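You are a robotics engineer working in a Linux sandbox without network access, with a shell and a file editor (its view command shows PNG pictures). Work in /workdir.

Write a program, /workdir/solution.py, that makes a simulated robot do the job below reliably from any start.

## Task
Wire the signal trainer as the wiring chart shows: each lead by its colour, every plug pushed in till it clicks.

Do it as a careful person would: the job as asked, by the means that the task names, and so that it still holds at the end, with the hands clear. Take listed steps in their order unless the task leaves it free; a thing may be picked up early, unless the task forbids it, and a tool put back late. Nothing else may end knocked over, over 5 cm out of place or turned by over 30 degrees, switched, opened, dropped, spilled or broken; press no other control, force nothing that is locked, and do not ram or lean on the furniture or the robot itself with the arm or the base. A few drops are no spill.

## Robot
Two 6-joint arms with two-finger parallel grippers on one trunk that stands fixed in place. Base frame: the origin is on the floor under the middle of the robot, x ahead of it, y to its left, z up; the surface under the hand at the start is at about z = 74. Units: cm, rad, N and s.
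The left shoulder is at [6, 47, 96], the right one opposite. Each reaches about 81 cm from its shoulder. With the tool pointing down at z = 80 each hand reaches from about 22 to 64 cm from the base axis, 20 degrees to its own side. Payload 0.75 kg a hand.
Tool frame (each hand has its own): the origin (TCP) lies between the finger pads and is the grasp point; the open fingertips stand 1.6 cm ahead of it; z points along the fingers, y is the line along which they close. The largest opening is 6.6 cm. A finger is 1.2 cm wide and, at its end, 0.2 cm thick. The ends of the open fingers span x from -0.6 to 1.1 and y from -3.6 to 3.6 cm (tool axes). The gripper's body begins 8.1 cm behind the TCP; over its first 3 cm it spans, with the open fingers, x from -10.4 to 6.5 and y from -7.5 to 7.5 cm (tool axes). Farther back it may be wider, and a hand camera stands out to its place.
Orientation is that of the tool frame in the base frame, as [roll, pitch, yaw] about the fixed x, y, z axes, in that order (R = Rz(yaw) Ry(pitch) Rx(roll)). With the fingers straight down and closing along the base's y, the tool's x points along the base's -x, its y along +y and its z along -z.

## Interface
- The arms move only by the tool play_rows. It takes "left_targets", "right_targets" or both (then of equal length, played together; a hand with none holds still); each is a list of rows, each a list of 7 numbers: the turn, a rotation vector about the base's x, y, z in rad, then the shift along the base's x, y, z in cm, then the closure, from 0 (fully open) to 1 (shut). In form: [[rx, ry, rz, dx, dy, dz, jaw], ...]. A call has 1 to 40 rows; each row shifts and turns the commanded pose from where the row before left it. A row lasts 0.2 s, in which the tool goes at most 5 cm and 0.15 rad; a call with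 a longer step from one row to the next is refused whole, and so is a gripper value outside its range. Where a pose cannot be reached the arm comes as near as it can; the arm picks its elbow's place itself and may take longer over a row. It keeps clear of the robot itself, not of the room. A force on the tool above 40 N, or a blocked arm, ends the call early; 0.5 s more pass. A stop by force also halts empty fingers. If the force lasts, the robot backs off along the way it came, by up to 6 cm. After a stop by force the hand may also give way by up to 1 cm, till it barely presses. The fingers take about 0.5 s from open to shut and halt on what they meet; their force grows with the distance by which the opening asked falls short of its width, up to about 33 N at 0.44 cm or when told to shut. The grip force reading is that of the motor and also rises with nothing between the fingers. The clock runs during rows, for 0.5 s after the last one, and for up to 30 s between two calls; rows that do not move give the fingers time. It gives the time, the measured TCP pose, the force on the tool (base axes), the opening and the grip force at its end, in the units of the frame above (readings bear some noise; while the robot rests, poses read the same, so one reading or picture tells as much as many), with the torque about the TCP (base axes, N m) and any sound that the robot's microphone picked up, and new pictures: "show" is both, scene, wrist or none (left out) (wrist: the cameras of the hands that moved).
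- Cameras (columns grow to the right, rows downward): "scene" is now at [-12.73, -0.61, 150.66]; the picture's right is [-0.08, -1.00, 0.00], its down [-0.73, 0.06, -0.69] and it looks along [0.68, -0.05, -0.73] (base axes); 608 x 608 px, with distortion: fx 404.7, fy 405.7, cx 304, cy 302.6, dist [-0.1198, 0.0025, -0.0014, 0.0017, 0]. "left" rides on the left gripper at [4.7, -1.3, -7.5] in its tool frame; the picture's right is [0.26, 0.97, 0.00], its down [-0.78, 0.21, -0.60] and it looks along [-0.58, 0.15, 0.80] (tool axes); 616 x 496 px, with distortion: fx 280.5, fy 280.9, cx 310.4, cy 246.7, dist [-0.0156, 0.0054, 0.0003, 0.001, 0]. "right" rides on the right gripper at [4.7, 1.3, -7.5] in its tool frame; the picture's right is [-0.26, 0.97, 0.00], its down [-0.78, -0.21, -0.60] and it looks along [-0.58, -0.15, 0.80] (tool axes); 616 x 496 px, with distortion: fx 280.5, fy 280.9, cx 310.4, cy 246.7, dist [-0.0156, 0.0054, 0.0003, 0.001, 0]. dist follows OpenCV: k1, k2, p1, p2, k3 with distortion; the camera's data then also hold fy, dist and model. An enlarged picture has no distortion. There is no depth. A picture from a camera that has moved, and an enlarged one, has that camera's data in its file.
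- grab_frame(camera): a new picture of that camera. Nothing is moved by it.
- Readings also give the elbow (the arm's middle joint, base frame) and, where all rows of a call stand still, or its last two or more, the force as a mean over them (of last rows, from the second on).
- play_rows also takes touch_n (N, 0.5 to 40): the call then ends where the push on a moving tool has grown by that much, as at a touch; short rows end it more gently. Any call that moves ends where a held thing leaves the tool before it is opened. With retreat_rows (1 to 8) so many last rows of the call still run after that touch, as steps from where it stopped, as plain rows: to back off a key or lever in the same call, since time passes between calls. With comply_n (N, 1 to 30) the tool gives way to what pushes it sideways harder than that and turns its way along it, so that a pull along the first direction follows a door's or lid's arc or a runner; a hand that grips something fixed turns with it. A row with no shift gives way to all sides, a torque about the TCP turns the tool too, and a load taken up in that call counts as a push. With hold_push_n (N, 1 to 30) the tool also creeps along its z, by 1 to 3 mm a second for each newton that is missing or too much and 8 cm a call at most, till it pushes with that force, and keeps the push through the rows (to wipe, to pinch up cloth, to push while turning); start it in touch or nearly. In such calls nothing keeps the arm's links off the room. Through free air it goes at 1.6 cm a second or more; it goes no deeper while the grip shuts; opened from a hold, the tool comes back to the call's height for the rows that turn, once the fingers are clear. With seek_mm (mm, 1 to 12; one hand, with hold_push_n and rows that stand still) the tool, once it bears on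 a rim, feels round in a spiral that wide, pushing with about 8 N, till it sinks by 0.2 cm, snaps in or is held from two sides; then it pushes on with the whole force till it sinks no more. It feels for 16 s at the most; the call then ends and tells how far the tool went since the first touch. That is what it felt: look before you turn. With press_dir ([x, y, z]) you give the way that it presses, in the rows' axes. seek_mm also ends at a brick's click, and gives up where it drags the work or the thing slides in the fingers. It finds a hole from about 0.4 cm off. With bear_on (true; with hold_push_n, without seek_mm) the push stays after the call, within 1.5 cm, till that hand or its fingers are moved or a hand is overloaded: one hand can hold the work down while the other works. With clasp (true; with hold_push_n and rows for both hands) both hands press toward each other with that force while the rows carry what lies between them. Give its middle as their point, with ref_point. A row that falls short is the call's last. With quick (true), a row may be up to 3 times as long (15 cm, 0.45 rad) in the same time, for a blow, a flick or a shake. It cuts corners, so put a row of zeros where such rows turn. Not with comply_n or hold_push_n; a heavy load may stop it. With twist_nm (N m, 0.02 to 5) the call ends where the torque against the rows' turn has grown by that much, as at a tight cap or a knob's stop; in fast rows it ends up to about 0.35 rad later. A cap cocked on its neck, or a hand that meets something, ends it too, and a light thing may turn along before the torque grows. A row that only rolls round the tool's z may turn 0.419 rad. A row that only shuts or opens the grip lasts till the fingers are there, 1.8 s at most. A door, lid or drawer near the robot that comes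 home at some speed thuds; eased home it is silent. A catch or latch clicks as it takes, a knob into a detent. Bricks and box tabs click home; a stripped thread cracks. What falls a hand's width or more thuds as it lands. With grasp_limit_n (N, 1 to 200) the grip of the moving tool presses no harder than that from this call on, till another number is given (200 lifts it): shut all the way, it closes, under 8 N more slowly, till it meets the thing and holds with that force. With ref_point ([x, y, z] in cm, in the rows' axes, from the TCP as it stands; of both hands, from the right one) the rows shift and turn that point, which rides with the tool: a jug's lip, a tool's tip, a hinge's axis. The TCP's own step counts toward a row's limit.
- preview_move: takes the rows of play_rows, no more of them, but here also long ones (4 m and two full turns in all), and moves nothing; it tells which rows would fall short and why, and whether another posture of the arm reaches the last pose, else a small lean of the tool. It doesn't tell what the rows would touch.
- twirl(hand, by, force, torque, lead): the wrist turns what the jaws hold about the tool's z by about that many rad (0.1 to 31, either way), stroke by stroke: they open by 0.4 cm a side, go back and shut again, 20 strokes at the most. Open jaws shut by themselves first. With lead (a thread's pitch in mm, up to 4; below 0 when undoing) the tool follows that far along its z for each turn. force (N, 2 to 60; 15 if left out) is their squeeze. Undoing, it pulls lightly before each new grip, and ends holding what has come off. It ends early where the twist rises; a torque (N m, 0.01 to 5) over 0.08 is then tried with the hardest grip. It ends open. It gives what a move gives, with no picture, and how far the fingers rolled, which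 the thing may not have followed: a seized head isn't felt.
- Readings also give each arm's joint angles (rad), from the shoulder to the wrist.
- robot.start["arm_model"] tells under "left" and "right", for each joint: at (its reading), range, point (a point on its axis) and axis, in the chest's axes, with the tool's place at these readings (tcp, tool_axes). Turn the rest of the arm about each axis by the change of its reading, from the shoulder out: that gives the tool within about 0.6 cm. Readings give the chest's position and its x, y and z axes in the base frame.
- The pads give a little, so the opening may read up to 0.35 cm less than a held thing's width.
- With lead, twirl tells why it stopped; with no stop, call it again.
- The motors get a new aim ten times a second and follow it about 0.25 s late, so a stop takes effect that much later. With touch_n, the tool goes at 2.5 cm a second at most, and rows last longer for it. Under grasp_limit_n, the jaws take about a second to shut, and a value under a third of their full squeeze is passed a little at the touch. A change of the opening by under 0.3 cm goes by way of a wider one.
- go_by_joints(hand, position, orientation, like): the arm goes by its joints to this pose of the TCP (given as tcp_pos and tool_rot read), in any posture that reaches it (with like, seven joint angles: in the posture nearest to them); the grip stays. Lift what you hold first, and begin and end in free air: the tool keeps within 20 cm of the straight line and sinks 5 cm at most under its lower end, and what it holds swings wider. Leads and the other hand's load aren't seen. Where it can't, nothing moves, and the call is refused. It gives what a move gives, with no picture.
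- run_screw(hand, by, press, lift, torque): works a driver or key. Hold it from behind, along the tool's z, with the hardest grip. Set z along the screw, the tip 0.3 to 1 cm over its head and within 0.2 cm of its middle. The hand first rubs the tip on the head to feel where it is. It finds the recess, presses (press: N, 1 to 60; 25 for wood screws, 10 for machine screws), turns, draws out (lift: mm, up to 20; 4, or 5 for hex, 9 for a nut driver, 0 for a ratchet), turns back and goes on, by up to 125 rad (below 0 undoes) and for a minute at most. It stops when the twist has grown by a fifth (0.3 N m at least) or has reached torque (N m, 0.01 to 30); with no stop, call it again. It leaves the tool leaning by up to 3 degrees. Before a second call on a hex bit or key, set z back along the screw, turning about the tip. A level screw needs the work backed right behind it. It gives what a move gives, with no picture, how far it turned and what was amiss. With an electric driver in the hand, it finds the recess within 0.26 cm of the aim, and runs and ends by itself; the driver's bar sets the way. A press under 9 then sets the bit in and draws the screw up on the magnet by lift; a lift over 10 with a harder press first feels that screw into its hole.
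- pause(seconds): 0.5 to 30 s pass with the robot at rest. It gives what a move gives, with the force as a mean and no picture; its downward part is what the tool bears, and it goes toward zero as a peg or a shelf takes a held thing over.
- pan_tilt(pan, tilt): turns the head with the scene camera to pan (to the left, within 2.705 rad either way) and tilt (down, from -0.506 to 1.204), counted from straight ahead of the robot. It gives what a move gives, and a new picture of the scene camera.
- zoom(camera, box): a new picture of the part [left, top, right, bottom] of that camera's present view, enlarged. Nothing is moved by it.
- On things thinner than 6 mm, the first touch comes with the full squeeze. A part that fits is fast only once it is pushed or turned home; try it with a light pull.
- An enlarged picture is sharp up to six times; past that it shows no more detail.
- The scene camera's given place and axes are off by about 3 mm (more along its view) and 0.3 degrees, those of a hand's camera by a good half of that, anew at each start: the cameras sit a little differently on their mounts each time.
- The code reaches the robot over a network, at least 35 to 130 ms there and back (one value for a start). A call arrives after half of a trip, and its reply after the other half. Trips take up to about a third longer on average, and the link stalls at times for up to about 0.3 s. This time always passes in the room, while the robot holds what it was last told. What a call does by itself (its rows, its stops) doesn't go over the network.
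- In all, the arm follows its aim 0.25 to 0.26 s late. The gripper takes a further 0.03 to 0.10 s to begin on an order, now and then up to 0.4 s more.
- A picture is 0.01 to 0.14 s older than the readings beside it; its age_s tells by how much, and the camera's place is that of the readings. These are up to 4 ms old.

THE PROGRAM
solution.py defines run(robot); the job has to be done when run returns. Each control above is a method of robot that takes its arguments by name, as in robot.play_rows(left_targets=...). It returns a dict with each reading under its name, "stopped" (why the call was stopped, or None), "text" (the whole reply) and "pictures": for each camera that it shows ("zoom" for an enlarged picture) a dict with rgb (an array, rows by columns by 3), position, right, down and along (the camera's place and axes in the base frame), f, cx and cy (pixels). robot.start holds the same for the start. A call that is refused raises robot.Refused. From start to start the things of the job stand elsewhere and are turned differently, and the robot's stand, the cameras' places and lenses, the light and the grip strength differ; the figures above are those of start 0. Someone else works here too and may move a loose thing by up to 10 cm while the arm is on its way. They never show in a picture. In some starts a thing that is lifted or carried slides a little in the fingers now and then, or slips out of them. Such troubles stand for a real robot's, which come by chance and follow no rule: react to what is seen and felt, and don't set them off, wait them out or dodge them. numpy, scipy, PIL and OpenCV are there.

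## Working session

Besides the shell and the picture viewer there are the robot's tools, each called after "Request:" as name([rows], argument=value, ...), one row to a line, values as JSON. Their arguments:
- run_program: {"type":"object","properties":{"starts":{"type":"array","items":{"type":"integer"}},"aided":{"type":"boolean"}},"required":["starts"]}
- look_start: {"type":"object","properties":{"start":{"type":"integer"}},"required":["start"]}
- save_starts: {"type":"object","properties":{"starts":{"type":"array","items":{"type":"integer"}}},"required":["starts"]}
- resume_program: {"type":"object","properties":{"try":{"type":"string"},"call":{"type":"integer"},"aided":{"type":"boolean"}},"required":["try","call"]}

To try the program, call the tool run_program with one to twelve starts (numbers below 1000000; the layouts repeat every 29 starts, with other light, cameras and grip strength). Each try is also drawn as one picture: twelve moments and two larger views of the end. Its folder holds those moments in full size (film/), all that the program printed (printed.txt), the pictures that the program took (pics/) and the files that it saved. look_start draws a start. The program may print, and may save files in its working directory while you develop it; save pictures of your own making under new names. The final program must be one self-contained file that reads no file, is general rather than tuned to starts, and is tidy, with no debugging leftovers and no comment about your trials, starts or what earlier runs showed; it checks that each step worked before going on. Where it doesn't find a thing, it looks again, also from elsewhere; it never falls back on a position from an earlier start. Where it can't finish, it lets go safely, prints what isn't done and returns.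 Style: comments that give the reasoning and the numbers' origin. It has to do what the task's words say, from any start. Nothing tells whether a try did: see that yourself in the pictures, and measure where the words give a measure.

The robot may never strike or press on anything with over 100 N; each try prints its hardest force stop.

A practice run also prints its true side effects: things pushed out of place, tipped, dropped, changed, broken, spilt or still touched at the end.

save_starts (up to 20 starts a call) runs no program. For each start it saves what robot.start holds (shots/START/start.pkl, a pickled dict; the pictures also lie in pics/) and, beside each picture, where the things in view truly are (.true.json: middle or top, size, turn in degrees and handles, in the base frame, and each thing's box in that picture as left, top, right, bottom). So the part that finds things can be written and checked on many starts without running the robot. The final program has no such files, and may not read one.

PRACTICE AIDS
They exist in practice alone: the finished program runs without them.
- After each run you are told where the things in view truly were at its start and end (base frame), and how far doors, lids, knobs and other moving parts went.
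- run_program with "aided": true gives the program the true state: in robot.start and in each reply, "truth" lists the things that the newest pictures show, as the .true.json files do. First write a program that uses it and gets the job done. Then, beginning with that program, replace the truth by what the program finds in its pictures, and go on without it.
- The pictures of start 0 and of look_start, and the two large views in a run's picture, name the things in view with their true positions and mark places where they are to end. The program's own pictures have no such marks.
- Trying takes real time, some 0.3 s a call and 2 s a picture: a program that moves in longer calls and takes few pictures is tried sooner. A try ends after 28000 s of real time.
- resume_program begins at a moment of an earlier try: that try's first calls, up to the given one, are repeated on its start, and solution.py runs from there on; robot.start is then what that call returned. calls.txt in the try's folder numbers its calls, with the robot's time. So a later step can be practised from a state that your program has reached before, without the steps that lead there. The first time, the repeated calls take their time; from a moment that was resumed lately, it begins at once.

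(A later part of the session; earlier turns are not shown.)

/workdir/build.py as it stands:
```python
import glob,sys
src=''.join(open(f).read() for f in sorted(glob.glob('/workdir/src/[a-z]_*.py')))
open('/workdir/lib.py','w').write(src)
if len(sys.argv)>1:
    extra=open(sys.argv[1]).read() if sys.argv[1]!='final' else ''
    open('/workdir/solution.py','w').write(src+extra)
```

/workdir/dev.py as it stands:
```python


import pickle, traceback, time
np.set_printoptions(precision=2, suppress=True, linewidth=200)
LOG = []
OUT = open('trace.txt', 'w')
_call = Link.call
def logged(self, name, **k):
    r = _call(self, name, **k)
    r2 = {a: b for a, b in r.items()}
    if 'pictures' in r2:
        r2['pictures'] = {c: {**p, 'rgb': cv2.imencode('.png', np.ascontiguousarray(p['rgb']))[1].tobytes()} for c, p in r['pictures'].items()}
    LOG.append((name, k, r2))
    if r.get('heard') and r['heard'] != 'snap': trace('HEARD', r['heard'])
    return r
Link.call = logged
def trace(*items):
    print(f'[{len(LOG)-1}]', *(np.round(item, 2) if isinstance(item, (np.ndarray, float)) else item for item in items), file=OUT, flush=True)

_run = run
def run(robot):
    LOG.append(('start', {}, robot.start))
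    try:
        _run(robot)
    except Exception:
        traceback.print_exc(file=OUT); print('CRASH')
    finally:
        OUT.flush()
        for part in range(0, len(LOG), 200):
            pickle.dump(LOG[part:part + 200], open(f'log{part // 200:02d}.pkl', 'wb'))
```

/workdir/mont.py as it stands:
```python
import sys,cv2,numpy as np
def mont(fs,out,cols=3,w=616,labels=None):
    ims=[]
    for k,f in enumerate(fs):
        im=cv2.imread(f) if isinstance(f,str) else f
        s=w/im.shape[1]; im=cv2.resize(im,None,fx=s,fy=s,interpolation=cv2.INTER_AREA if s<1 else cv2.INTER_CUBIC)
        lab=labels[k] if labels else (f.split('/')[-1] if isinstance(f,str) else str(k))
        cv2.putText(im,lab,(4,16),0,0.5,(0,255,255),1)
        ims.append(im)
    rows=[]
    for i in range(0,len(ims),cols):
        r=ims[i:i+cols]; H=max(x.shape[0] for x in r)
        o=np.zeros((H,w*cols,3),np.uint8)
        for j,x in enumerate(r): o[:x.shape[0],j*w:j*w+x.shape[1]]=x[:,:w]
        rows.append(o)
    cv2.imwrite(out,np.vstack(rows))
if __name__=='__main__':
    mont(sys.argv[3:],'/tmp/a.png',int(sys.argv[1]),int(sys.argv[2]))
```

```bash
cd /workdir; cat src/d_trainer.py; cat t16.py; cat v.py; cat t13.py
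```

```text
# ---------------------------------------------------------------- the trainer and its chart

def blobs(mask, least):
    """The pixels (column, row) of each connected part of a mask that has at least so many."""
    count, labels, stats, _ = cv2.connectedComponentsWithStats(np.uint8(mask))
    for k in range(1, count):
        left, top, width, height, area = stats[k]
        if area >= least:
            yield np.argwhere(labels[top:top + height, left:left + width] == k)[:, ::-1] + [left, top]


def ink(image, width):
    """How dark each pixel is against the ground round it, for marks narrower than width."""
    ground = cv2.morphologyEx(cv2.GaussianBlur(image, (0, 0), 1), cv2.MORPH_CLOSE, round_kernel(width))
    return np.clip(1 - image / np.maximum(ground, 1), 0, 1)


def find_row(pictures):
    """The trainer's frame from its row of dark discs, and the row's ends along that frame's y.

    The frame's x points into the sockets, and its origin lies between the outer ones."""
    spots = []
    for picture in pictures:
        scale = picture.focal[0] / 100      # pixels to a cm at the back of the bench
        for pixels in blobs(ink(grey(picture.rgb), 2.6 * scale) > 0.4, scale ** 2):
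            flat = picture.on_level(pixels, SOCKET_HEIGHT)[:, :2]
            filled = len(pixels) / (cv2.contourArea(cv2.convexHull(np.int32(pixels))) + np.sqrt(3 * len(pixels)))
            # A filled circle's spread in any direction is half its radius.
            if filled > 0.85 and np.all(abs(2 * flat.std(0) / DISC_RADIUS - 1) < 0.25):
                spots.append(flat.mean(0))
    spots, row = np.array(spots).reshape(-1, 2), []
    for a, b in itertools.combinations(spots, 2):
        if abs(a[1] - b[1]) > max(8, 2 * abs(a[0] - b[0])):
            along = unit(b - a)
            near = spots[(abs((spots - a) @ [along[1], -along[0]]) < 0.2) & (abs((spots - a) @ along) < 60)]
            row = max(row, near, key=len)
    if len(row) < 6:
        return None
    slope, offset = np.polyfit(row[:, 1], row[:, 0], 1)
    middle = (row[:, 1].min() + row[:, 1].max()) / 2
    frame = level_pose(slope * middle + offset, middle, SOCKET_HEIGHT, -np.arctan(slope))
    return frame, np.ptp(row[:, 1]) / 2


class Face:
    """The trainer's front as a flat picture, with its sockets and the label over each."""

    CELL = 0.05
    LABEL = (1.1, 2.7)       # a label stands between these heights over its socket

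    def __init__(self, frame, reach, pictures):
        self.frame, self.reach, self.pictures = frame, reach, pictures
        self.places = self.find_discs()
        self.labels = [self.label(pictures, self.socket(index)) for index in range(len(self.places))]
        self.words = [cut_word(label, 25) for label in self.labels]

    def flat(self, pictures, pose, reach, low, high):
        """The grey values of the face round a pose, laid out as one reads it."""
        y, z = np.meshgrid(-np.arange(-reach, reach, self.CELL), -np.arange(-high, -low, self.CELL))
        image = np.zeros(y.shape, np.float32)
        for picture in pictures:
            colours, shown = picture.sample(pose.out(np.stack([np.zeros_like(y), y, z], -1)))
            shown = shown.all(0) if len(pictures) > 1 else shown.any(0)
            image[:, shown] = grey(colours)[:, shown]
        return image

    def find_discs(self):
        half = int(1.25 / self.CELL)
        radius = np.hypot(*np.mgrid[-half:half + 1, -half:half + 1]) * self.CELL
        dark = ink(self.flat(self.pictures, self.frame, self.reach, -1.45, 1.45), 2.4 / self.CELL)
        match = cv2.matchTemplate(dark, np.float32(radius < DISC_RADIUS), cv2.TM_CCOEFF_NORMED).max(0)
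        peaks = np.flatnonzero((match == maximum_filter1d(match, 2 * half)) & (match > 0.7))
        return self.reach - (peaks + half) * self.CELL

    def label(self, pictures, socket, margin=0.0):
        """The strokes over a socket.  They are under 5 mm wide, which shadows are not."""
        low, high = self.LABEL
        return ink(self.flat(pictures, socket, 2.2 + margin, low - margin, high + margin), 0.55 / self.CELL)

    def identify(self, picture, socket):
        """Which socket this is by its label, or None."""
        seen = cv2.GaussianBlur(self.label([picture], socket, 0.3), (0, 0), 1)
        match = [cv2.matchTemplate(seen, label[:, 4:-4], cv2.TM_CCOEFF_NORMED).max() for label in self.labels]
        return int(np.argmax(match)) if max(match) > 0.5 else None

    def socket(self, index):
        return self.frame @ Pose([0, self.places[index], 0], np.eye(3))


def cut_word(darkness, least):
    """The word in a patch, stretched to one size.  What touches the patch's rim is no letter."""
    size = np.array(darkness.shape[::-1])
    letters = [pixels for pixels in blobs(darkness > 0.5 * np.percentile(darkness, 97), least)
               if pixels.min() > 0 and np.all(pixels.max(0) < size - 1) and np.ptp(pixels[:, 1]) > 0.2 * size[1]]
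    if not letters:
        return None
    (left, top), (right, bottom) = np.vstack(letters).min(0), np.vstack(letters).max(0) + 1
    return cv2.GaussianBlur(cv2.resize(darkness[top:bottom, left:right], (120, 32)), (0, 0), 1.5)


def word_match(a, b):
    if a is None or b is None:
        return 0.0
    return float(cv2.matchTemplate(np.pad(a, 2, mode="edge"), b, cv2.TM_CCOEFF_NORMED).max())


def chart_bars(picture, frame):
    """For each colour the two ends of the bar that stands for its lead on the chart."""
    scale = picture.focal[0] / 100
    paper = cv2.morphologyEx(picture.rgb, cv2.MORPH_CLOSE, round_kernel(3 * scale))
    _, saturation, value = hsv(paper)
    white = (saturation < 0.25) & (value > 0.6 * np.percentile(value, 95))
    # Seen against white paper, a bar is judged as if the bench had that paper's light.
    light = np.median(paper[white], axis=0) * BENCH_TINT * 0.8
    found = {}
    for colour in COLOURS:
        mask = np.uint8((likeness(picture.rgb, colour, light) > 0.4) & white)
        if colour == "black":
            mask = cv2.morphologyEx(mask, cv2.MORPH_OPEN, round_kernel(0.4 * scale))
        for pixels in blobs(mask, 5 * scale):
            middle = pixels.mean(0)
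            along = np.linalg.svd(pixels - middle, full_matrices=False)[2][0]
            along *= np.sign(along[0])
            reach, across = (pixels - middle) @ along, (pixels - middle) @ [along[1], -along[0]]
            behind = frame.into(picture.on_level([middle], TRAINER_TOP)[0])[0] > 5
            if behind and np.ptp(reach) > 8 * scale and np.ptp(reach) > 6 * np.ptp(across):
                found.setdefault(colour, []).append(middle + np.outer([reach.min(), reach.max()], along))

    # The bars stand one under the other, which other stripes on the wall do not.
    def stack(first):
        length = np.ptp(first[:, 0])
        return {colour: ends for colour in found for ends in found[colour]
                if np.all(abs(ends - first) < [0.2 * length, 1.2 * length])}

    return max((stack(ends) for colour in found for ends in found[colour]), key=len, default={})


def read_chart(picture, face):
    """For each colour the two sockets whose labels match the words at the ends of its bar."""
    bars = chart_bars(picture, face.frame)
    if len(bars) < len(COLOURS) or len(face.places) < 2 * len(bars):
        return None
    order = sorted(bars, key=lambda colour: bars[colour][:, 1].mean())
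    # The chart is laid flat with its bars 300 pixels long and 70 apart; a word's box takes up
    # 0.6 of that length beside each end and lies a little higher than the bar.
    flat = np.float32([[x, 70 * (k + 1)] for k in range(len(order)) for x in (200, 500)])
    warp, _ = cv2.findHomography(np.float32([bars[colour] for colour in order]).reshape(-1, 2), flat)
    chart = ink(cv2.warpPerspective(grey(picture.rgb), warp, (700, 420), borderMode=cv2.BORDER_REPLICATE), 31)
    words = [cut_word(chart[70 * k + 35:70 * k + 90, left:left + 180], 25)
             for k in range(len(order)) for left in (20, 500)]
    match = np.array([[word_match(word, label) for label in face.words] for word in words])
    _, sockets = linear_sum_assignment(-match)
    if np.any(match.argmax(1) != sockets) or match.max(1).min() < 0.6:
        return None
    return {colour: tuple(sockets[2 * k:2 * k + 2]) for k, colour in enumerate(order)}
from t13 import *
import time,lib
for run in ('011_start0','011_start1','011_start4','011_start16'):
    L,face=setup(run); rb=R(); rb.start=L[0][2]; job=Job(rb); job.face=face; job.room=Room(face,{})
    job.wiring=read_chart(Picture(pic(L,9)),face)
    t=time.time(); bench=job.map_bench([Picture(pic(L,4)),Picture(pic(L,5))]); sockets=job.open_sockets()
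    plugs={c:[p for s,p in bench.plugs(c)[:2] if s>0.5] for c in sockets}; t1=time.time()
    pl=Planner(job.arms,face,job.room,bench)
    print(run,[(k,[(round(c,1),a.side[0],round(l*57)) for c,a,l in pl.socket_ways(k)]) for k in range(11)])
    pl.next_step(plugs,sockets,{},[]); print(t1-t,time.time()-t1)
    t1=time.time()
    pl.next_step({'black':plugs['black'][:]},{'black':[8]},{},[]); 
    left=max(plugs['black'],key=lambda p:p.p[1])
    pl.next_step({'black':[left]},{'black':[8]},{'black':face.socket(9).p},[]); print(time.time()-t1)
import pickle,sys,cv2,numpy as np
from mont import mont
def load(run):
    import glob
    return sum((pickle.load(open(f,'rb')) for f in sorted(glob.glob(f'/workdir/runs/{run}/log*.pkl'))),[])
def pic(L,i,c=None):
    P=L[i][2]['pictures']; p=dict(P[c] if c else list(P.values())[0])
    if isinstance(p['rgb'],bytes): p['rgb']=cv2.imdecode(np.frombuffer(p['rgb'],np.uint8),1)
    return p
if __name__=='__main__':
    L=load(sys.argv[1]); cols=int(sys.argv[2]); w=int(sys.argv[3])
    idx=[int(a) for a in sys.argv[4:]]
    mont([np.ascontiguousarray(pic(L,i)['rgb'][...,::-1]) for i in idx],'/tmp/a.png',cols,w,[str(i) for i in idx])
from t9 import *
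import lib
def setup(run):
    L=load(run)
    Z=[i for i,(n,k,r) in enumerate(L) if n=='zoom' and k['camera']=='scene']
    P=[Picture(pic(L,i)) for i in Z[:6]]
    frame,half=find_row(P[:2]); return L,Face(frame,half+8,P[2:5])
def state(L,i):
    st={}
    for n,k,r in L[:i+1]: st.update(r)
    return st
if __name__=='__main__':
    L,face=setup('011_start4'); st=state(L,20); P=Picture(pic(L,20))
    ims=[]
    cw=lib.cut_word
    def spy(d,l):
        w=cw(d,l); ims.append(cv2.cvtColor(np.uint8(255-255*d),cv2.COLOR_GRAY2BGR))
        if w is not None: ims.append(cv2.cvtColor(np.uint8(255-255*w),cv2.COLOR_GRAY2BGR)); print(np.round([word_match(w,x) for x in face.words],2))
        return w
    lib.cut_word=spy
    print(lib.find_socket(P,face,1,finger_mask(P,toolpose(st,'left'),1.2)))
    ims.append(cv2.cvtColor(np.uint8(255-255*face.words[1]),cv2.COLOR_GRAY2BGR))
    mont(ims,'/tmp/a.png',4,350)
```

```bash
cd /workdir; python3 build.py dev.py; time python3 t16.py; cat > undef.py <<'EOF'
import ast,sys,builtins
src=open(sys.argv[1] if len(sys.argv)>1 else 'lib.py').read(); tree=ast.parse(src)
defined=set(dir(builtins)); used={}
for n in ast.walk(tree):
    if isinstance(n,(ast.FunctionDef,ast.ClassDef)): defined.add(n.name)
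    elif isinstance(n,ast.arg): defined.add(n.arg)
    elif isinstance(n,ast.Name):
        if isinstance(n.ctx,ast.Store): defined.add(n.id)
        else: used.setdefault(n.id,n.lineno)
    elif isinstance(n,ast.alias): defined.add((n.asname or n.name).split('.')[0])
    elif isinstance(n,ast.ExceptHandler) and n.name: defined.add(n.name)
print('undefined',{k:v for k,v in used.items() if k not in defined})
attrs={n.attr for n in ast.walk(tree) if isinstance(n,ast.Attribute)}
top=[]
for n in tree.body:
    if isinstance(n,(ast.FunctionDef,ast.ClassDef)): top.append(n.name)
    if isinstance(n,ast.ClassDef): top+=[m.name for m in n.body if isinstance(m,ast.FunctionDef) and not m.name.startswith('__')]
    if isinstance(n,ast.Assign): top+=[x.id for t in n.targets for x in ast.walk(t) if isinstance(x,ast.Name)]
    if isinstance(n,(ast.Import,ast.ImportFrom)): top+=[(a.asname or a.name) for a in n.names]
print('unused',[t for t in top if t not in used and t not in attrs])
print('long lines',[(i+1,len(l)) for i,l in enumerate(src.split('\n')) if len(l)>130])
EOF
python3 undef.py
```

```text
011_start0 [(0, [(np.float64(0.2), 'l', -10)]), (1, [(np.float64(0.0), 'l', -5)]), (2, [(np.float64(0.1), 'l', 5)]), (3, [(np.float64(0.5), 'l', 15), (np.float64(1.7), 'r', -25)]), (4, [(np.float64(0.9), 'r', -20), (np.float64(1.0), 'l', 20)]), (5, [(np.float64(0.4), 'r', -10), (np.float64(1.8), 'l', 25)]), (6, [(np.float64(0.1), 'r', -5)]), (7, [(np.float64(0.0), 'r', 0)]), (8, [(np.float64(0.1), 'r', 5)]), (9, [(np.float64(0.3), 'r', 10)]), (10, [(np.float64(0.6), 'r', 15)])]
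PLAN Direct green [ 44.   -33.5   74.65] -100.0 right [1.   0.49 0.   0.  ] cost 0.65 0.65 10 0.26
9.458835363388062 2.4319510459899902
PLAN Direct black [ 39.25 -15.12  74.65] -100.0 right [ 1.    0.49 -0.17  0.  ] cost 0.62 0.62 8 0.09
PLAN Relay black [39.75 28.25 74.65] 90.0 left [1.   0.49 0.   0.  ] cost 3.37 1.87 [40.7  -6.07 74.65] -5.6 0.31
2.0443902015686035
011_start1 [(0, [(np.float64(0.4), 'l', -10)]), (1, [(np.float64(0.2), 'l', -10)]), (2, [(np.float64(0.0), 'l', -5)]), (3, [(np.float64(0.1), 'l', 5)]), (4, [(np.float64(0.5), 'l', 15), (np.float64(2.1), 'r', -30)]), (5, [(np.float64(1.0), 'l', 20), (np.float64(1.2), 'r', -20)]), (6, [(np.float64(0.5), 'r', -15), (np.float64(1.9), 'l', 25)]), (7, [(np.float64(0.2), 'r', -5)]), (8, [(np.float64(0.0), 'r', 0)]), (9, [(np.float64(0.1), 'r', 5)]), (10, [(np.float64(0.3), 'r', 10)])]
PLAN Direct blue [51.   14.62 74.65] 80.0 left [1.   0.49 0.35 0.  ] cost 1.88 -1.12 1 -0.17
8.372545957565308 1.241978406906128
PLAN Direct black [ 40.5  -28.12  74.65] -90.0 right [1.   0.49 0.   0.  ] cost 0.01 0.01 8 0.0
PLAN Relay black [31.88 14.38 74.65] 100.0 left [1.   0.26 0.   0.  ] cost 2.27 0.77 [37.42 -3.36 74.65] -5.7 0.31
2.9920401573181152
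011_start4 [(0, [(np.float64(0.7), 'l', -15)]), (1, [(np.float64(0.3), 'l', -10)]), (2, [(np.float64(0.1), 'l', -5)]), (3, [(np.float64(0.0), 'l', 0)]), (4, [(np.float64(0.1), 'l', 5)]), (5, [(np.float64(0.5), 'l', 15), (np.float64(1.9), 'r', -25)]), (6, [(np.float64(1.0), 'r', -20), (np.float64(1.1), 'l', 20)]), (7, [(np.float64(0.5), 'r', -15), (np.float64(1.9), 'l', 25)]), (8, [(np.float64(0.1), 'r', -5)]), (9, [(np.float64(0.0), 'r', 5)]), (10, [(np.float64(0.2), 'r', 10)])]
PLAN Direct black [ 28.12 -24.88  74.65] -90.0 right [1.   0.49 0.   0.  ] cost 0.03 0.03 9 0.09
9.017102241516113 0.9002370834350586
PLAN Direct black [ 28.12 -24.88  74.65] -90.0 right [1.   0.49 0.   0.  ] cost 0.14 0.14 8 -0.09
PLAN Relay black [31.88 18.62 74.65] 80.0 left [1.   0.26 0.   0.  ] cost 2.43 0.93 [37.31 -4.14 74.65] -5.5 0.31
1.8656656742095947
011_start16 [(0, [(np.float64(0.1), 'l', -5)]), (1, [(np.float64(0.0), 'l', 0)]), (2, [(np.float64(0.4), 'l', 10), (np.float64(1.9), 'r', -25)]), (3, [(np.float64(0.8), 'r', -15), (np.float64(1.2), 'l', 20)]), (4, [(np.float64(0.3), 'r', -10), (np.float64(2.1), 'l', 30)]), (5, [(np.float64(0.1), 'r', -5)]), (6, [(np.float64(0.0), 'r', 5)]), (7, [(np.float64(0.1), 'r', 5)]), (8, [(np.float64(0.3), 'r', 10)]), (9, [(np.float64(0.6), 'r', 15)]), (10, [(np.float64(1.1), 'r', 15)])]
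PLAN Direct blue [ 50.75 -41.62  74.65] -80.0 right [ 1.    0.49 -0.35  0.  ] cost 1.38 0.37 5 -0.09
9.29482650756836 2.330148220062256
PLAN Direct black [ 43.25 -40.38  74.65] -80.0 right [1.   0.49 0.   0.  ] cost 0.25 0.34 8 0.17
PLAN Direct black [30.88  1.12 74.65] 120.0 right [1.   0.49 0.35 0.  ] cost 2.15 -1.85 8 0.17
0.10173320770263672
undefined {}
unused ['run']
long lines [(1068, 132), (1072, 162), (1073, 139), (1289, 136), (1371, 131), (1414, 210), (1415, 132)]
real	0m54.081s
user	0m48.593s
sys	0m0.552s
```

Request:
run_program(starts=[0,1,2,3,4,5,6,7,8,16], aided=true)

```text
start 0: the program ran to its end; ended at 169 s after 96 calls; force stops 0; side effects: none; picture: runs/013_start0/film.png
truly, at the start (base frame, cm): yellow lead middle [25.0, 0.9, 74.3]; yellow plug middle [22.6, 22.8, 74.6], turned -44.0 degrees; yellow plug middle [27.0, -21.0, 74.6], turned -46.0 degrees; black lead middle [41.3, 6.7, 74.3]; black plug middle [39.9, 28.5, 74.6], turned -33.0 degrees; black plug middle [39.4, -15.3, 74.6], turned -46.0 degrees; red lead middle [35.7, -9.4, 74.3]; red plug middle [35.5, 12.6, 74.6], turned -93.0 degrees; red plug middle [35.6, -31.4, 74.6], turned -51.0 degrees; green lead middle [46.6, -12.0, 74.3]; green plug middle [45.0, 9.6, 74.6], turned -81.0 degrees; green plug middle [44.3, -33.8, 74.6], turned -79.0 degrees; blue lead middle [48.7, -4.8, 74.4]; blue plug middle [52.3, 15.7, 74.6], turned -155.0 degrees; blue plug middle [42.6, -25.2, 74.6], turned -172.0 degrees; flat card box lid flap middle [40.5, 37.2, 74.1], turned to 0.0 degrees (shut 90.0, open 0.0)
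truly, at the end (base frame, cm): yellow lead middle [25.0, 0.9, 74.3]; yellow plug middle [22.6, 22.8, 74.6], turned -44.0 degrees; yellow plug middle [27.0, -21.0, 74.6], turned -46.0 degrees; black lead middle [36.5, -16.4, 75.2]; black plug middle [37.4, 0.4, 74.9], turned -162.0 degrees; black plug middle [52.4, -24.9, 77.6], turned 89.0 degrees; red lead middle [35.6, -9.3, 74.3]; red plug middle [35.4, 12.7, 74.6], turned 163.0 degrees; red plug middle [35.6, -31.4, 74.6], turned 145.0 degrees; green lead middle [43.6, -16.5, 75.2]; green plug middle [45.4, 4.9, 74.6], turned -15.0 degrees; green plug middle [52.5, -31.1, 77.6], turned 87.0 degrees; blue lead middle [46.2, -4.9, 74.4]; blue plug middle [52.4, 16.1, 74.6], turned -171.0 degrees; blue plug middle [42.3, -26.2, 74.6], turned 18.0 degrees; solenoid coil middle [37.7, -44.8, 76.1], turned -93.0 degrees
truly, parts that move: flat card box lid flap turns from 90 (shut) to 0 (open) degrees: 0 at the start, 0 to 0 on the way, 0 at the end; flat card box right lid wing turns from 90 (shut) to 0 (open) degrees: 0 at the start, 0 to 0 on the way, 0 at the end

start 1: the program ran to its end; ended at 175 s after 110 calls; force stops 0; side effects: none; picture: runs/013_start1/film.png
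truly, at the start (base frame, cm): yellow lead middle [25.7, -2.5, 74.3]; yellow plug middle [27.6, 19.5, 74.6], turned -55.0 degrees; yellow plug middle [23.5, -24.3, 74.6], turned -57.0 degrees; black lead middle [37.1, -6.7, 74.3]; black plug middle [31.6, 14.4, 74.6], turned -37.0 degrees; black plug middle [40.2, -28.4, 74.6], turned -55.0 degrees; red lead middle [35.9, -5.6, 74.4]; red plug middle [36.2, 15.9, 74.6], turned 29.0 degrees; red plug middle [33.5, -27.2, 74.6], turned -147.0 degrees; green lead middle [45.8, 10.1, 74.3]; green plug middle [47.1, 32.1, 74.6], turned -61.0 degrees; green plug middle [44.2, -11.8, 74.6], turned -57.0 degrees; blue lead middle [50.2, -7.4, 74.3]; blue plug middle [50.6, 14.6, 74.6], turned -51.0 degrees; blue plug middle [51.6, -29.3, 74.6], turned -56.0 degrees; flat card box lid flap middle [40.5, 42.2, 74.1], turned to 0.0 degrees (shut 90.0, open 0.0)
truly, at the end (base frame, cm): yellow lead middle [25.7, -2.5, 74.3]; yellow plug middle [27.6, 19.5, 74.6], turned -55.0 degrees; yellow plug middle [23.5, -24.3, 74.6], turned -57.0 degrees; black lead middle [38.9, -6.9, 75.0]; black plug middle [31.9, 13.5, 74.6], turned 17.0 degrees; black plug middle [52.5, -19.9, 77.6], turned 83.0 degrees; red lead middle [35.7, -5.6, 74.4]; red plug middle [36.1, 16.0, 74.6], turned 90.0 degrees; red plug middle [33.5, -27.2, 74.6], turned -145.0 degrees; green lead middle [45.8, 10.1, 74.3]; green plug middle [47.1, 32.1, 74.6], turned -51.0 degrees; green plug middle [44.2, -11.8, 74.6], turned -54.0 degrees; blue lead middle [41.8, 10.4, 75.9]; blue plug middle [52.5, 21.9, 77.6], turned 88.0 degrees; blue plug middle [52.5, 0.3, 77.6], turned -89.0 degrees; solenoid coil middle [37.7, -39.8, 76.1], turned -93.0 degrees
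truly, parts that move: flat card box lid flap turns from 90 (shut) to 0 (open) degrees: 0 at the start, 0 to 0 on the way, 0 at the end; flat card box right lid wing turns from 90 (shut) to 0 (open) degrees: 0 at the start, 0 to 0 on the way, 0 at the end

start 2: the program ran to its end; ended at 299 s after 183 calls; force stops 0; side effects: none; picture: runs/013_start2/film.png
truly, at the start (base frame, cm): yellow lead middle [27.3, -5.5, 74.3]; yellow plug middle [22.8, 16.0, 74.6], turned -38.0 degrees; yellow plug middle [31.5, -27.1, 74.6], turned -41.0 degrees; black lead middle [32.2, 10.1, 74.3]; black plug middle [34.0, 32.1, 74.6], turned -60.0 degrees; black plug middle [30.1, -11.8, 74.6], turned -63.0 degrees; red lead middle [37.4, -5.4, 74.3]; red plug middle [35.1, 16.6, 74.6], turned -177.0 degrees; red plug middle [40.2, -27.2, 74.6], turned -4.0 degrees; green lead middle [44.4, -8.4, 74.3]; green plug middle [40.4, 13.2, 74.6], turned -53.0 degrees; green plug middle [48.1, -30.1, 74.6], turned -50.0 degrees; blue lead middle [47.5, 6.7, 74.3]; blue plug middle [45.6, 28.6, 74.6], turned -58.0 degrees; blue plug middle [49.1, -15.3, 74.6], turned -62.0 degrees; solenoid coil middle [37.7, -39.8, 76.1], turned -93.0 degrees
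truly, at the end (base frame, cm): yellow lead middle [27.3, -5.5, 74.3]; yellow plug middle [22.8, 16.0, 74.6], turned -38.0 degrees; yellow plug middle [31.5, -27.1, 74.6], turned -41.0 degrees; black lead middle [32.2, 10.1, 74.3]; black plug middle [34.0, 32.1, 74.6], turned -59.0 degrees; black plug middle [30.1, -11.8, 74.6], turned -62.0 degrees; red lead middle [37.3, -5.4, 74.3]; red plug middle [35.1, 16.5, 74.6], turned -79.0 degrees; red plug middle [40.2, -27.2, 74.6], turned 47.0 degrees; green lead middle [40.8, -13.6, 75.0]; green plug middle [40.3, 7.5, 74.6], turned -15.0 degrees; green plug middle [52.5, -26.1, 77.6], turned 91.0 degrees; blue lead middle [40.6, 11.4, 75.1]; blue plug middle [46.0, 30.0, 74.6], turned -41.0 degrees; blue plug middle [52.5, 0.2, 77.6], turned -89.0 degrees; solenoid coil middle [37.7, -39.8, 76.1], turned -93.0 degrees
truly, parts that move: flat card box right lid wing turns from 90 (shut) to 0 (open) degrees: 0 at the start, 0 to 0 on the way, 0 at the end
Setback: the green plug does not go in.

start 3: the program ran to its end; ended at 247 s after 159 calls; force stops 0; side effects: none; picture: runs/013_start3/film.png
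truly, at the start (base frame, cm): yellow lead middle [24.2, 9.9, 74.3]; yellow plug middle [22.7, 31.9, 74.6], turned -46.0 degrees; yellow plug middle [25.3, -12.0, 74.6], turned -49.0 degrees; black lead middle [27.7, -3.6, 74.3]; black plug middle [27.3, 18.4, 74.6], turned -63.0 degrees; black plug middle [27.8, -25.6, 74.6], turned -59.0 degrees; red lead middle [36.4, -0.3, 74.3]; red plug middle [34.8, 21.7, 74.6], turned -89.0 degrees; red plug middle [37.6, -22.2, 74.6], turned -48.0 degrees; green lead middle [52.3, 12.7, 74.3]; green plug middle [53.6, 34.7, 74.6], turned -67.0 degrees; green plug middle [50.6, -9.2, 74.6], turned -64.0 degrees; blue lead middle [47.8, 1.0, 74.3]; blue plug middle [50.5, 22.8, 74.6], turned -70.0 degrees; blue plug middle [44.8, -20.8, 74.6], turned -74.0 degrees; solenoid coil middle [37.7, -39.8, 76.1], turned -93.0 degrees
truly, at the end (base frame, cm): yellow lead middle [24.2, 9.9, 74.3]; yellow plug middle [22.7, 31.9, 74.6], turned -46.0 degrees; yellow plug middle [25.3, -12.0, 74.6], turned -49.0 degrees; black lead middle [27.7, -3.6, 74.3]; black plug middle [27.3, 18.4, 74.6], turned -63.0 degrees; black plug middle [27.8, -25.6, 74.6], turned -59.0 degrees; red lead middle [36.4, -0.3, 74.3]; red plug middle [34.8, 21.7, 74.6], turned -88.0 degrees; red plug middle [37.6, -22.2, 74.6], turned -39.0 degrees; green lead middle [52.3, 12.7, 74.3]; green plug middle [53.6, 34.7, 74.6], turned -67.0 degrees; green plug middle [50.6, -9.2, 74.6], turned -64.0 degrees; blue lead middle [41.8, 10.4, 75.9]; blue plug middle [52.5, 21.9, 77.6], turned 89.0 degrees; blue plug middle [52.5, 0.2, 77.6], turned -89.0 degrees; solenoid coil middle [37.7, -39.8, 76.1], turned -93.0 degrees
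truly, parts that move: flat card box right lid wing turns from 90 (shut) to 0 (open) degrees: 0 at the start, 0 to 0 on the way, 0 at the end; flat card box lid flap turns from 90 (shut) to 0 (open) degrees: 0 at the start, 0 to 0 on the way, 0 at the end
Setback: the hand's camera does not find the socket.

start 4: the program ran to its end; ended at 251 s after 138 calls; force stops 0; side effects: none; picture: runs/013_start4/film.png
truly, at the start (base frame, cm): yellow lead middle [24.3, 6.7, 74.3]; yellow plug middle [22.4, 28.6, 74.6], turned -45.0 degrees; yellow plug middle [25.9, -15.2, 74.6], turned -48.0 degrees; black lead middle [29.8, -2.5, 74.3]; black plug middle [31.6, 19.4, 74.6], turned -68.0 degrees; black plug middle [27.8, -24.4, 74.6], turned -65.0 degrees; red lead middle [46.9, -3.2, 74.3]; red plug middle [44.9, 18.6, 74.6], turned 160.0 degrees; red plug middle [48.2, -25.1, 74.6], turned -52.0 degrees; green lead middle [47.2, 11.9, 74.4]; green plug middle [52.8, 33.1, 74.6], turned -170.0 degrees; green plug middle [42.2, -9.3, 74.6], turned -8.0 degrees; blue lead middle [47.4, 17.3, 74.5]; blue plug middle [49.2, 39.0, 74.6], turned -168.0 degrees; blue plug middle [48.8, -4.7, 74.6], turned -39.0 degrees; solenoid coil middle [37.7, -34.8, 76.1], turned -93.0 degrees
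truly, at the end (base frame, cm): yellow lead middle [24.3, 6.7, 74.3]; yellow plug middle [22.4, 28.6, 74.6], turned -45.0 degrees; yellow plug middle [25.9, -15.2, 74.6], turned -48.0 degrees; black lead middle [27.6, -2.2, 74.3]; black plug middle [31.5, 19.3, 74.6], turned 27.0 degrees; black plug middle [28.4, -24.1, 74.6], turned -84.0 degrees; red lead middle [46.9, -3.2, 74.3]; red plug middle [44.9, 18.6, 74.6], turned -174.0 degrees; red plug middle [48.3, -25.1, 74.6], turned -50.0 degrees; green lead middle [47.2, 11.8, 74.4]; green plug middle [52.8, 33.1, 74.6], turned 165.0 degrees; green plug middle [42.1, -9.5, 74.6], turned 70.0 degrees; blue lead middle [34.8, 7.4, 75.4]; blue plug middle [52.5, 5.4, 77.6], turned -90.0 degrees; blue plug middle [37.1, 1.5, 74.7], turned -38.0 degrees; silencer middle [32.0, -50.5, 77.4], turned 90.0 degrees
truly, parts that move: flat card box lid flap turns from 90 (shut) to 0 (open) degrees: 0 at the start, 0 to 0 on the way, 0 at the end
Setback: the black plug does not go in.

start 5: the program ran to its end; ended at 379 s after 221 calls; force stops 0; side effects: none; picture: runs/013_start5/film.png
truly, at the start (base frame, cm): yellow lead middle [28.8, -8.1, 74.3]; yellow plug middle [26.6, 13.8, 74.6], turned -41.0 degrees; yellow plug middle [31.6, -29.9, 74.6], turned -48.0 degrees; black lead middle [32.7, 10.3, 74.3]; black plug middle [34.8, 32.2, 74.6], turned -77.0 degrees; black plug middle [30.8, -11.6, 74.6], turned -64.0 degrees; red lead middle [36.7, 2.7, 74.3]; red plug middle [37.2, 24.7, 74.6], turned -95.0 degrees; red plug middle [35.9, -19.3, 74.6], turned -53.0 degrees; green lead middle [46.2, 12.5, 74.3]; green plug middle [50.4, 33.7, 74.6], turned -93.0 degrees; green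 plug middle [41.3, -8.5, 74.6], turned -91.0 degrees; blue lead middle [44.8, 8.3, 74.4]; blue plug middle [43.1, 30.2, 74.6], turned 2.0 degrees; blue plug middle [47.4, -13.5, 74.6], turned -150.0 degrees; flat card box lid flap middle [40.5, 42.2, 74.1], turned to 0.0 degrees (shut 90.0, open 0.0)
truly, at the end (base frame, cm): yellow lead middle [21.2, -5.0, 74.3]; yellow plug middle [26.9, 15.0, 74.6], turned -36.0 degrees; yellow plug middle [29.2, -20.1, 74.6], turned -68.0 degrees; black lead middle [32.7, 10.3, 74.3]; black plug middle [34.8, 32.2, 74.6], turned -79.0 degrees; black plug middle [30.8, -11.6, 74.6], turned -77.0 degrees; red lead middle [36.7, 2.7, 74.3]; red plug middle [37.2, 24.7, 74.6], turned -78.0 degrees; red plug middle [35.9, -19.3, 74.6], turned -48.0 degrees; green lead middle [46.2, 12.5, 74.3]; green plug middle [50.5, 33.7, 74.6], turned -98.0 degrees; green plug middle [41.3, -8.5, 74.6], turned -108.0 degrees; blue lead middle [43.8, 9.2, 74.4]; blue plug middle [43.2, 31.1, 74.8], turned 84.0 degrees; blue plug middle [46.7, -12.4, 74.6], turned -149.0 degrees; solenoid coil middle [37.7, -39.8, 76.1], turned -93.0 degrees
truly, parts that move: flat card box lid flap turns from 90 (shut) to 0 (open) degrees: 0 at the start, 0 to 0 on the way, 0 at the end; flat card box right lid wing turns from 90 (shut) to 0 (open) degrees: 0 at the start, 0 to 0 on the way, 0 at the end
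Setback: the yellow plug does not go in.
Setback: the blue plug does not go in.
Setback: the blue plug does not go in.

start 6: the program ran to its end; ended at 362 s after 200 calls; force stops 0; side effects: none; picture: runs/013_start6/film.png
truly, at the start (base frame, cm): yellow lead middle [29.4, -9.0, 74.3]; yellow plug middle [23.8, 11.9, 74.6], turned 4.0 degrees; yellow plug middle [31.7, -30.7, 74.6], turned -59.0 degrees; black lead middle [27.6, 2.6, 74.4]; black plug middle [28.0, 24.5, 74.6], turned -50.0 degrees; black plug middle [27.8, -19.2, 74.6], turned -167.0 degrees; red lead middle [38.6, 11.5, 74.3]; red plug middle [38.1, 33.5, 74.6], turned -92.0 degrees; red plug middle [38.8, -10.5, 74.6], turned -50.0 degrees; green lead middle [46.0, 9.2, 74.3]; green plug middle [49.4, 30.9, 74.6], turned -73.0 degrees; green plug middle [41.3, -12.4, 74.6], turned -59.0 degrees; blue lead middle [45.0, -5.5, 74.3]; blue plug middle [49.4, 16.1, 74.6], turned -113.0 degrees; blue plug middle [41.0, -27.2, 74.6], turned -74.0 degrees; solenoid coil middle [37.7, -39.8, 76.1], turned -93.0 degrees
truly, at the end (base frame, cm): yellow lead middle [29.1, -8.9, 74.3]; yellow plug middle [23.7, 12.4, 74.6], turned 4.0 degrees; yellow plug middle [31.7, -30.8, 74.6], turned -24.0 degrees; black lead middle [31.2, 2.0, 74.4]; black plug middle [28.9, 22.8, 74.6], turned -134.0 degrees; black plug middle [28.5, -19.4, 74.6], turned -34.0 degrees; red lead middle [38.6, 11.5, 74.3]; red plug middle [38.1, 33.5, 74.6], turned -92.0 degrees; red plug middle [38.8, -10.5, 74.6], turned -2.0 degrees; green lead middle [42.9, -16.5, 76.7]; green plug middle [52.4, -4.5, 77.6], turned -91.0 degrees; green plug middle [52.5, -26.1, 77.6], turned 90.0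 degrees; blue lead middle [44.7, -5.6, 74.3]; blue plug middle [49.4, 16.0, 74.6], turned -75.0 degrees; blue plug middle [41.1, -27.2, 74.6], turned -84.0 degrees; solenoid coil middle [37.7, -39.8, 76.1], turned -93.0 degrees
truly, parts that move: flat card box right lid wing turns from 90 (shut) to 0 (open) degrees: 0 at the start, 0 to 0 on the way, 0 at the end; flat card box lid flap turns from 90 (shut) to 0 (open) degrees: 0 at the start, 0 to 0 on the way, 0 at the end
Setback: the black plug does not go in.

start 7: the program ran to its end; ended at 239 s after 145 calls; force stops 0; side effects: none; picture: runs/013_start7/film.png
truly, at the start (base frame, cm): yellow lead middle [24.5, 12.2, 74.3]; yellow plug middle [23.5, 34.1, 74.6], turned -47.0 degrees; yellow plug middle [25.1, -9.8, 74.6], turned -50.0 degrees; black lead middle [34.4, 9.3, 74.3]; black plug middle [35.8, 31.2, 74.6], turned 26.0 degrees; black plug middle [32.8, -12.7, 74.7], turned -93.0 degrees; red lead middle [33.0, -5.5, 74.4]; red plug middle [34.4, 16.4, 74.7], turned -95.0 degrees; red plug middle [31.5, -27.4, 74.6], turned -36.0 degrees; green lead middle [41.6, -2.9, 74.3]; green plug middle [42.4, 19.1, 74.6], turned -66.0 degrees; green plug middle [40.4, -24.9, 74.6], turned -63.0 degrees; blue lead middle [46.3, -8.6, 74.3]; blue plug middle [45.5, 13.4, 74.6], turned -61.0 degrees; blue plug middle [46.7, -30.6, 74.6], turned -65.0 degrees; flat card box lid flap middle [40.5, 42.2, 74.1], turned to 0.0 degrees (shut 90.0, open 0.0)
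truly, at the end (base frame, cm): yellow lead middle [24.5, 12.2, 74.3]; yellow plug middle [23.5, 34.1, 74.6], turned -47.0 degrees; yellow plug middle [25.1, -9.8, 74.6], turned -50.0 degrees; black lead middle [34.4, 9.3, 74.3]; black plug middle [35.8, 31.2, 74.6], turned 10.0 degrees; black plug middle [32.8, -12.7, 74.7], turned -93.0 degrees; red lead middle [33.0, -5.5, 74.4]; red plug middle [34.4, 16.4, 74.7], turned -94.0 degrees; red plug middle [31.5, -27.4, 74.6], turned -28.0 degrees; green lead middle [40.6, -13.0, 75.0]; green plug middle [40.7, 8.0, 74.6], turned -13.0 degrees; green plug middle [52.5, -26.1, 77.6], turned 89.0 degrees; blue lead middle [41.9, 10.3, 75.7]; blue plug middle [52.5, 21.9, 77.6], turned 90.0 degrees; blue plug middle [52.5, 0.3, 77.6], turned -90.0 degrees; solenoid coil middle [37.7, -39.8, 76.1], turned -93.0 degrees
truly, parts that move: flat card box lid flap turns from 90 (shut) to 0 (open) degrees: 0 at the start, 0 to 0 on the way, 0 at the end; flat card box right lid wing turns from 90 (shut) to 0 (open) degrees: 0 at the start, 0 to 0 on the way, 0 at the end

start 8: the program ran to its end; ended at 235 s after 140 calls; force stops 0; side effects: none; picture: runs/013_start8/film.png
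truly, at the start (base frame, cm): yellow lead middle [29.4, 0.9, 74.4]; yellow plug middle [27.7, 22.8, 74.7], turned -84.0 degrees; yellow plug middle [30.4, -21.0, 74.6], turned 28.0 degrees; black lead middle [28.5, 15.9, 74.3]; black plug middle [26.2, 37.8, 74.6], turned -4.0 degrees; black plug middle [30.6, -5.9, 74.7], turned -83.0 degrees; red lead middle [37.8, 10.2, 74.3]; red plug middle [38.0, 32.2, 74.6], turned -94.0 degrees; red plug middle [37.3, -11.8, 74.6], turned -52.0 degrees; green lead middle [42.6, 5.0, 74.3]; green plug middle [42.0, 27.0, 74.6], turned -62.0 degrees; green plug middle [42.8, -17.0, 74.6], turned -59.0 degrees; blue lead middle [50.4, 2.9, 74.3]; blue plug middle [50.5, 24.9, 74.6], turned -63.0 degrees; blue plug middle [50.0, -19.1, 74.6], turned -67.0 degrees; solenoid coil middle [37.7, -34.8, 76.1], turned -93.0 degrees
truly, at the end (base frame, cm): yellow lead middle [29.4, 0.9, 74.4]; yellow plug middle [27.7, 22.8, 74.7], turned -84.0 degrees; yellow plug middle [30.4, -21.0, 74.6], turned 28.0 degrees; black lead middle [28.5, 15.9, 74.3]; black plug middle [26.2, 37.8, 74.6], turned -4.0 degrees; black plug middle [30.6, -5.9, 74.7], turned -83.0 degrees; red lead middle [37.8, 10.2, 74.3]; red plug middle [38.0, 32.2, 74.6], turned -93.0 degrees; red plug middle [37.3, -11.8, 74.6], turned -47.0 degrees; green lead middle [42.6, 5.0, 74.3]; green plug middle [42.0, 27.0, 74.6], turned -58.0 degrees; green plug middle [42.8, -17.0, 74.6], turned -44.0 degrees; blue lead middle [43.9, 11.9, 75.1]; blue plug middle [52.5, 26.9, 77.6], turned 89.0 degrees; blue plug middle [50.1, -7.7, 74.6], turned -45.0 degrees; silencer middle [32.0, -50.5, 77.4], turned 90.0 degrees
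truly, parts that move: flat card box lid flap turns from 90 (shut) to 0 (open) degrees: 0 at the start, 0 to 0 on the way, 0 at the end
Setback: the blue plug does not go in.
Setback: the socket does not show where it should.

start 16: the program ran to its end; ended at 232 s after 141 calls; force stops 0; side effects: none; picture: runs/013_start16/film.png
truly, at the start (base frame, cm): yellow lead middle [27.4, -24.1, 74.3]; yellow plug middle [26.5, -2.1, 74.6], turned -48.0 degrees; yellow plug middle [28.0, -46.0, 74.6], turned -50.0 degrees; black lead middle [39.4, -18.4, 74.4]; black plug middle [31.2, 1.6, 74.6], turned -21.0 degrees; black plug middle [43.4, -39.9, 74.6], turned -33.0 degrees; red lead middle [35.1, -13.1, 74.3]; red plug middle [35.5, 8.7, 74.6], turned -87.0 degrees; red plug middle [33.6, -34.9, 74.6], turned -65.0 degrees; green lead middle [46.6, 0.6, 74.3]; green plug middle [40.4, 21.7, 74.6], turned -47.0 degrees; green plug middle [52.5, -20.6, 74.6], turned -44.0 degrees; blue lead middle [48.3, -19.3, 74.3]; blue plug middle [45.2, 2.5, 74.6], turned -55.0 degrees; blue plug middle [51.0, -41.1, 74.6], turned -59.0 degrees; solenoid coil middle [37.7, -49.8, 76.1], turned -93.0 degrees
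truly, at the end (base frame, cm): yellow lead middle [27.4, -24.1, 74.3]; yellow plug middle [26.5, -2.1, 74.6], turned -48.0 degrees; yellow plug middle [28.0, -46.0, 74.6], turned -50.0 degrees; black lead middle [39.3, -18.4, 74.4]; black plug middle [31.1, 1.7, 74.6], turned -24.0 degrees; black plug middle [43.4, -39.9, 74.6], turned -25.0 degrees; red lead middle [35.2, -13.1, 74.3]; red plug middle [36.2, 8.8, 74.6], turned -102.0 degrees; red plug middle [33.6, -34.9, 74.6], turned -73.0 degrees; green lead middle [47.0, 0.7, 74.3]; green plug middle [40.5, 21.5, 74.6], turned -64.0 degrees; green plug middle [52.5, -20.6, 74.6], turned -29.0 degrees; blue lead middle [42.1, -0.3, 75.9]; blue plug middle [52.5, 11.9, 77.6], turned 161.0 degrees; blue plug middle [52.4, -9.7, 77.6], turned -93.0 degrees; flat card box right lid wing middle [29.8, 41.7, 74.1], turned to 0.0 degrees (shut 90.0, open 0.0)
truly, parts that move: flat card box right lid wing turns from 90 (shut) to 0 (open) degrees: 0 at the start, 0 to 0 on the way, 0 at the end; flat card box lid flap turns from 90 (shut) to 0 (open) degrees: 0 at the start, 0 to 0 on the way, 0 at the end
```

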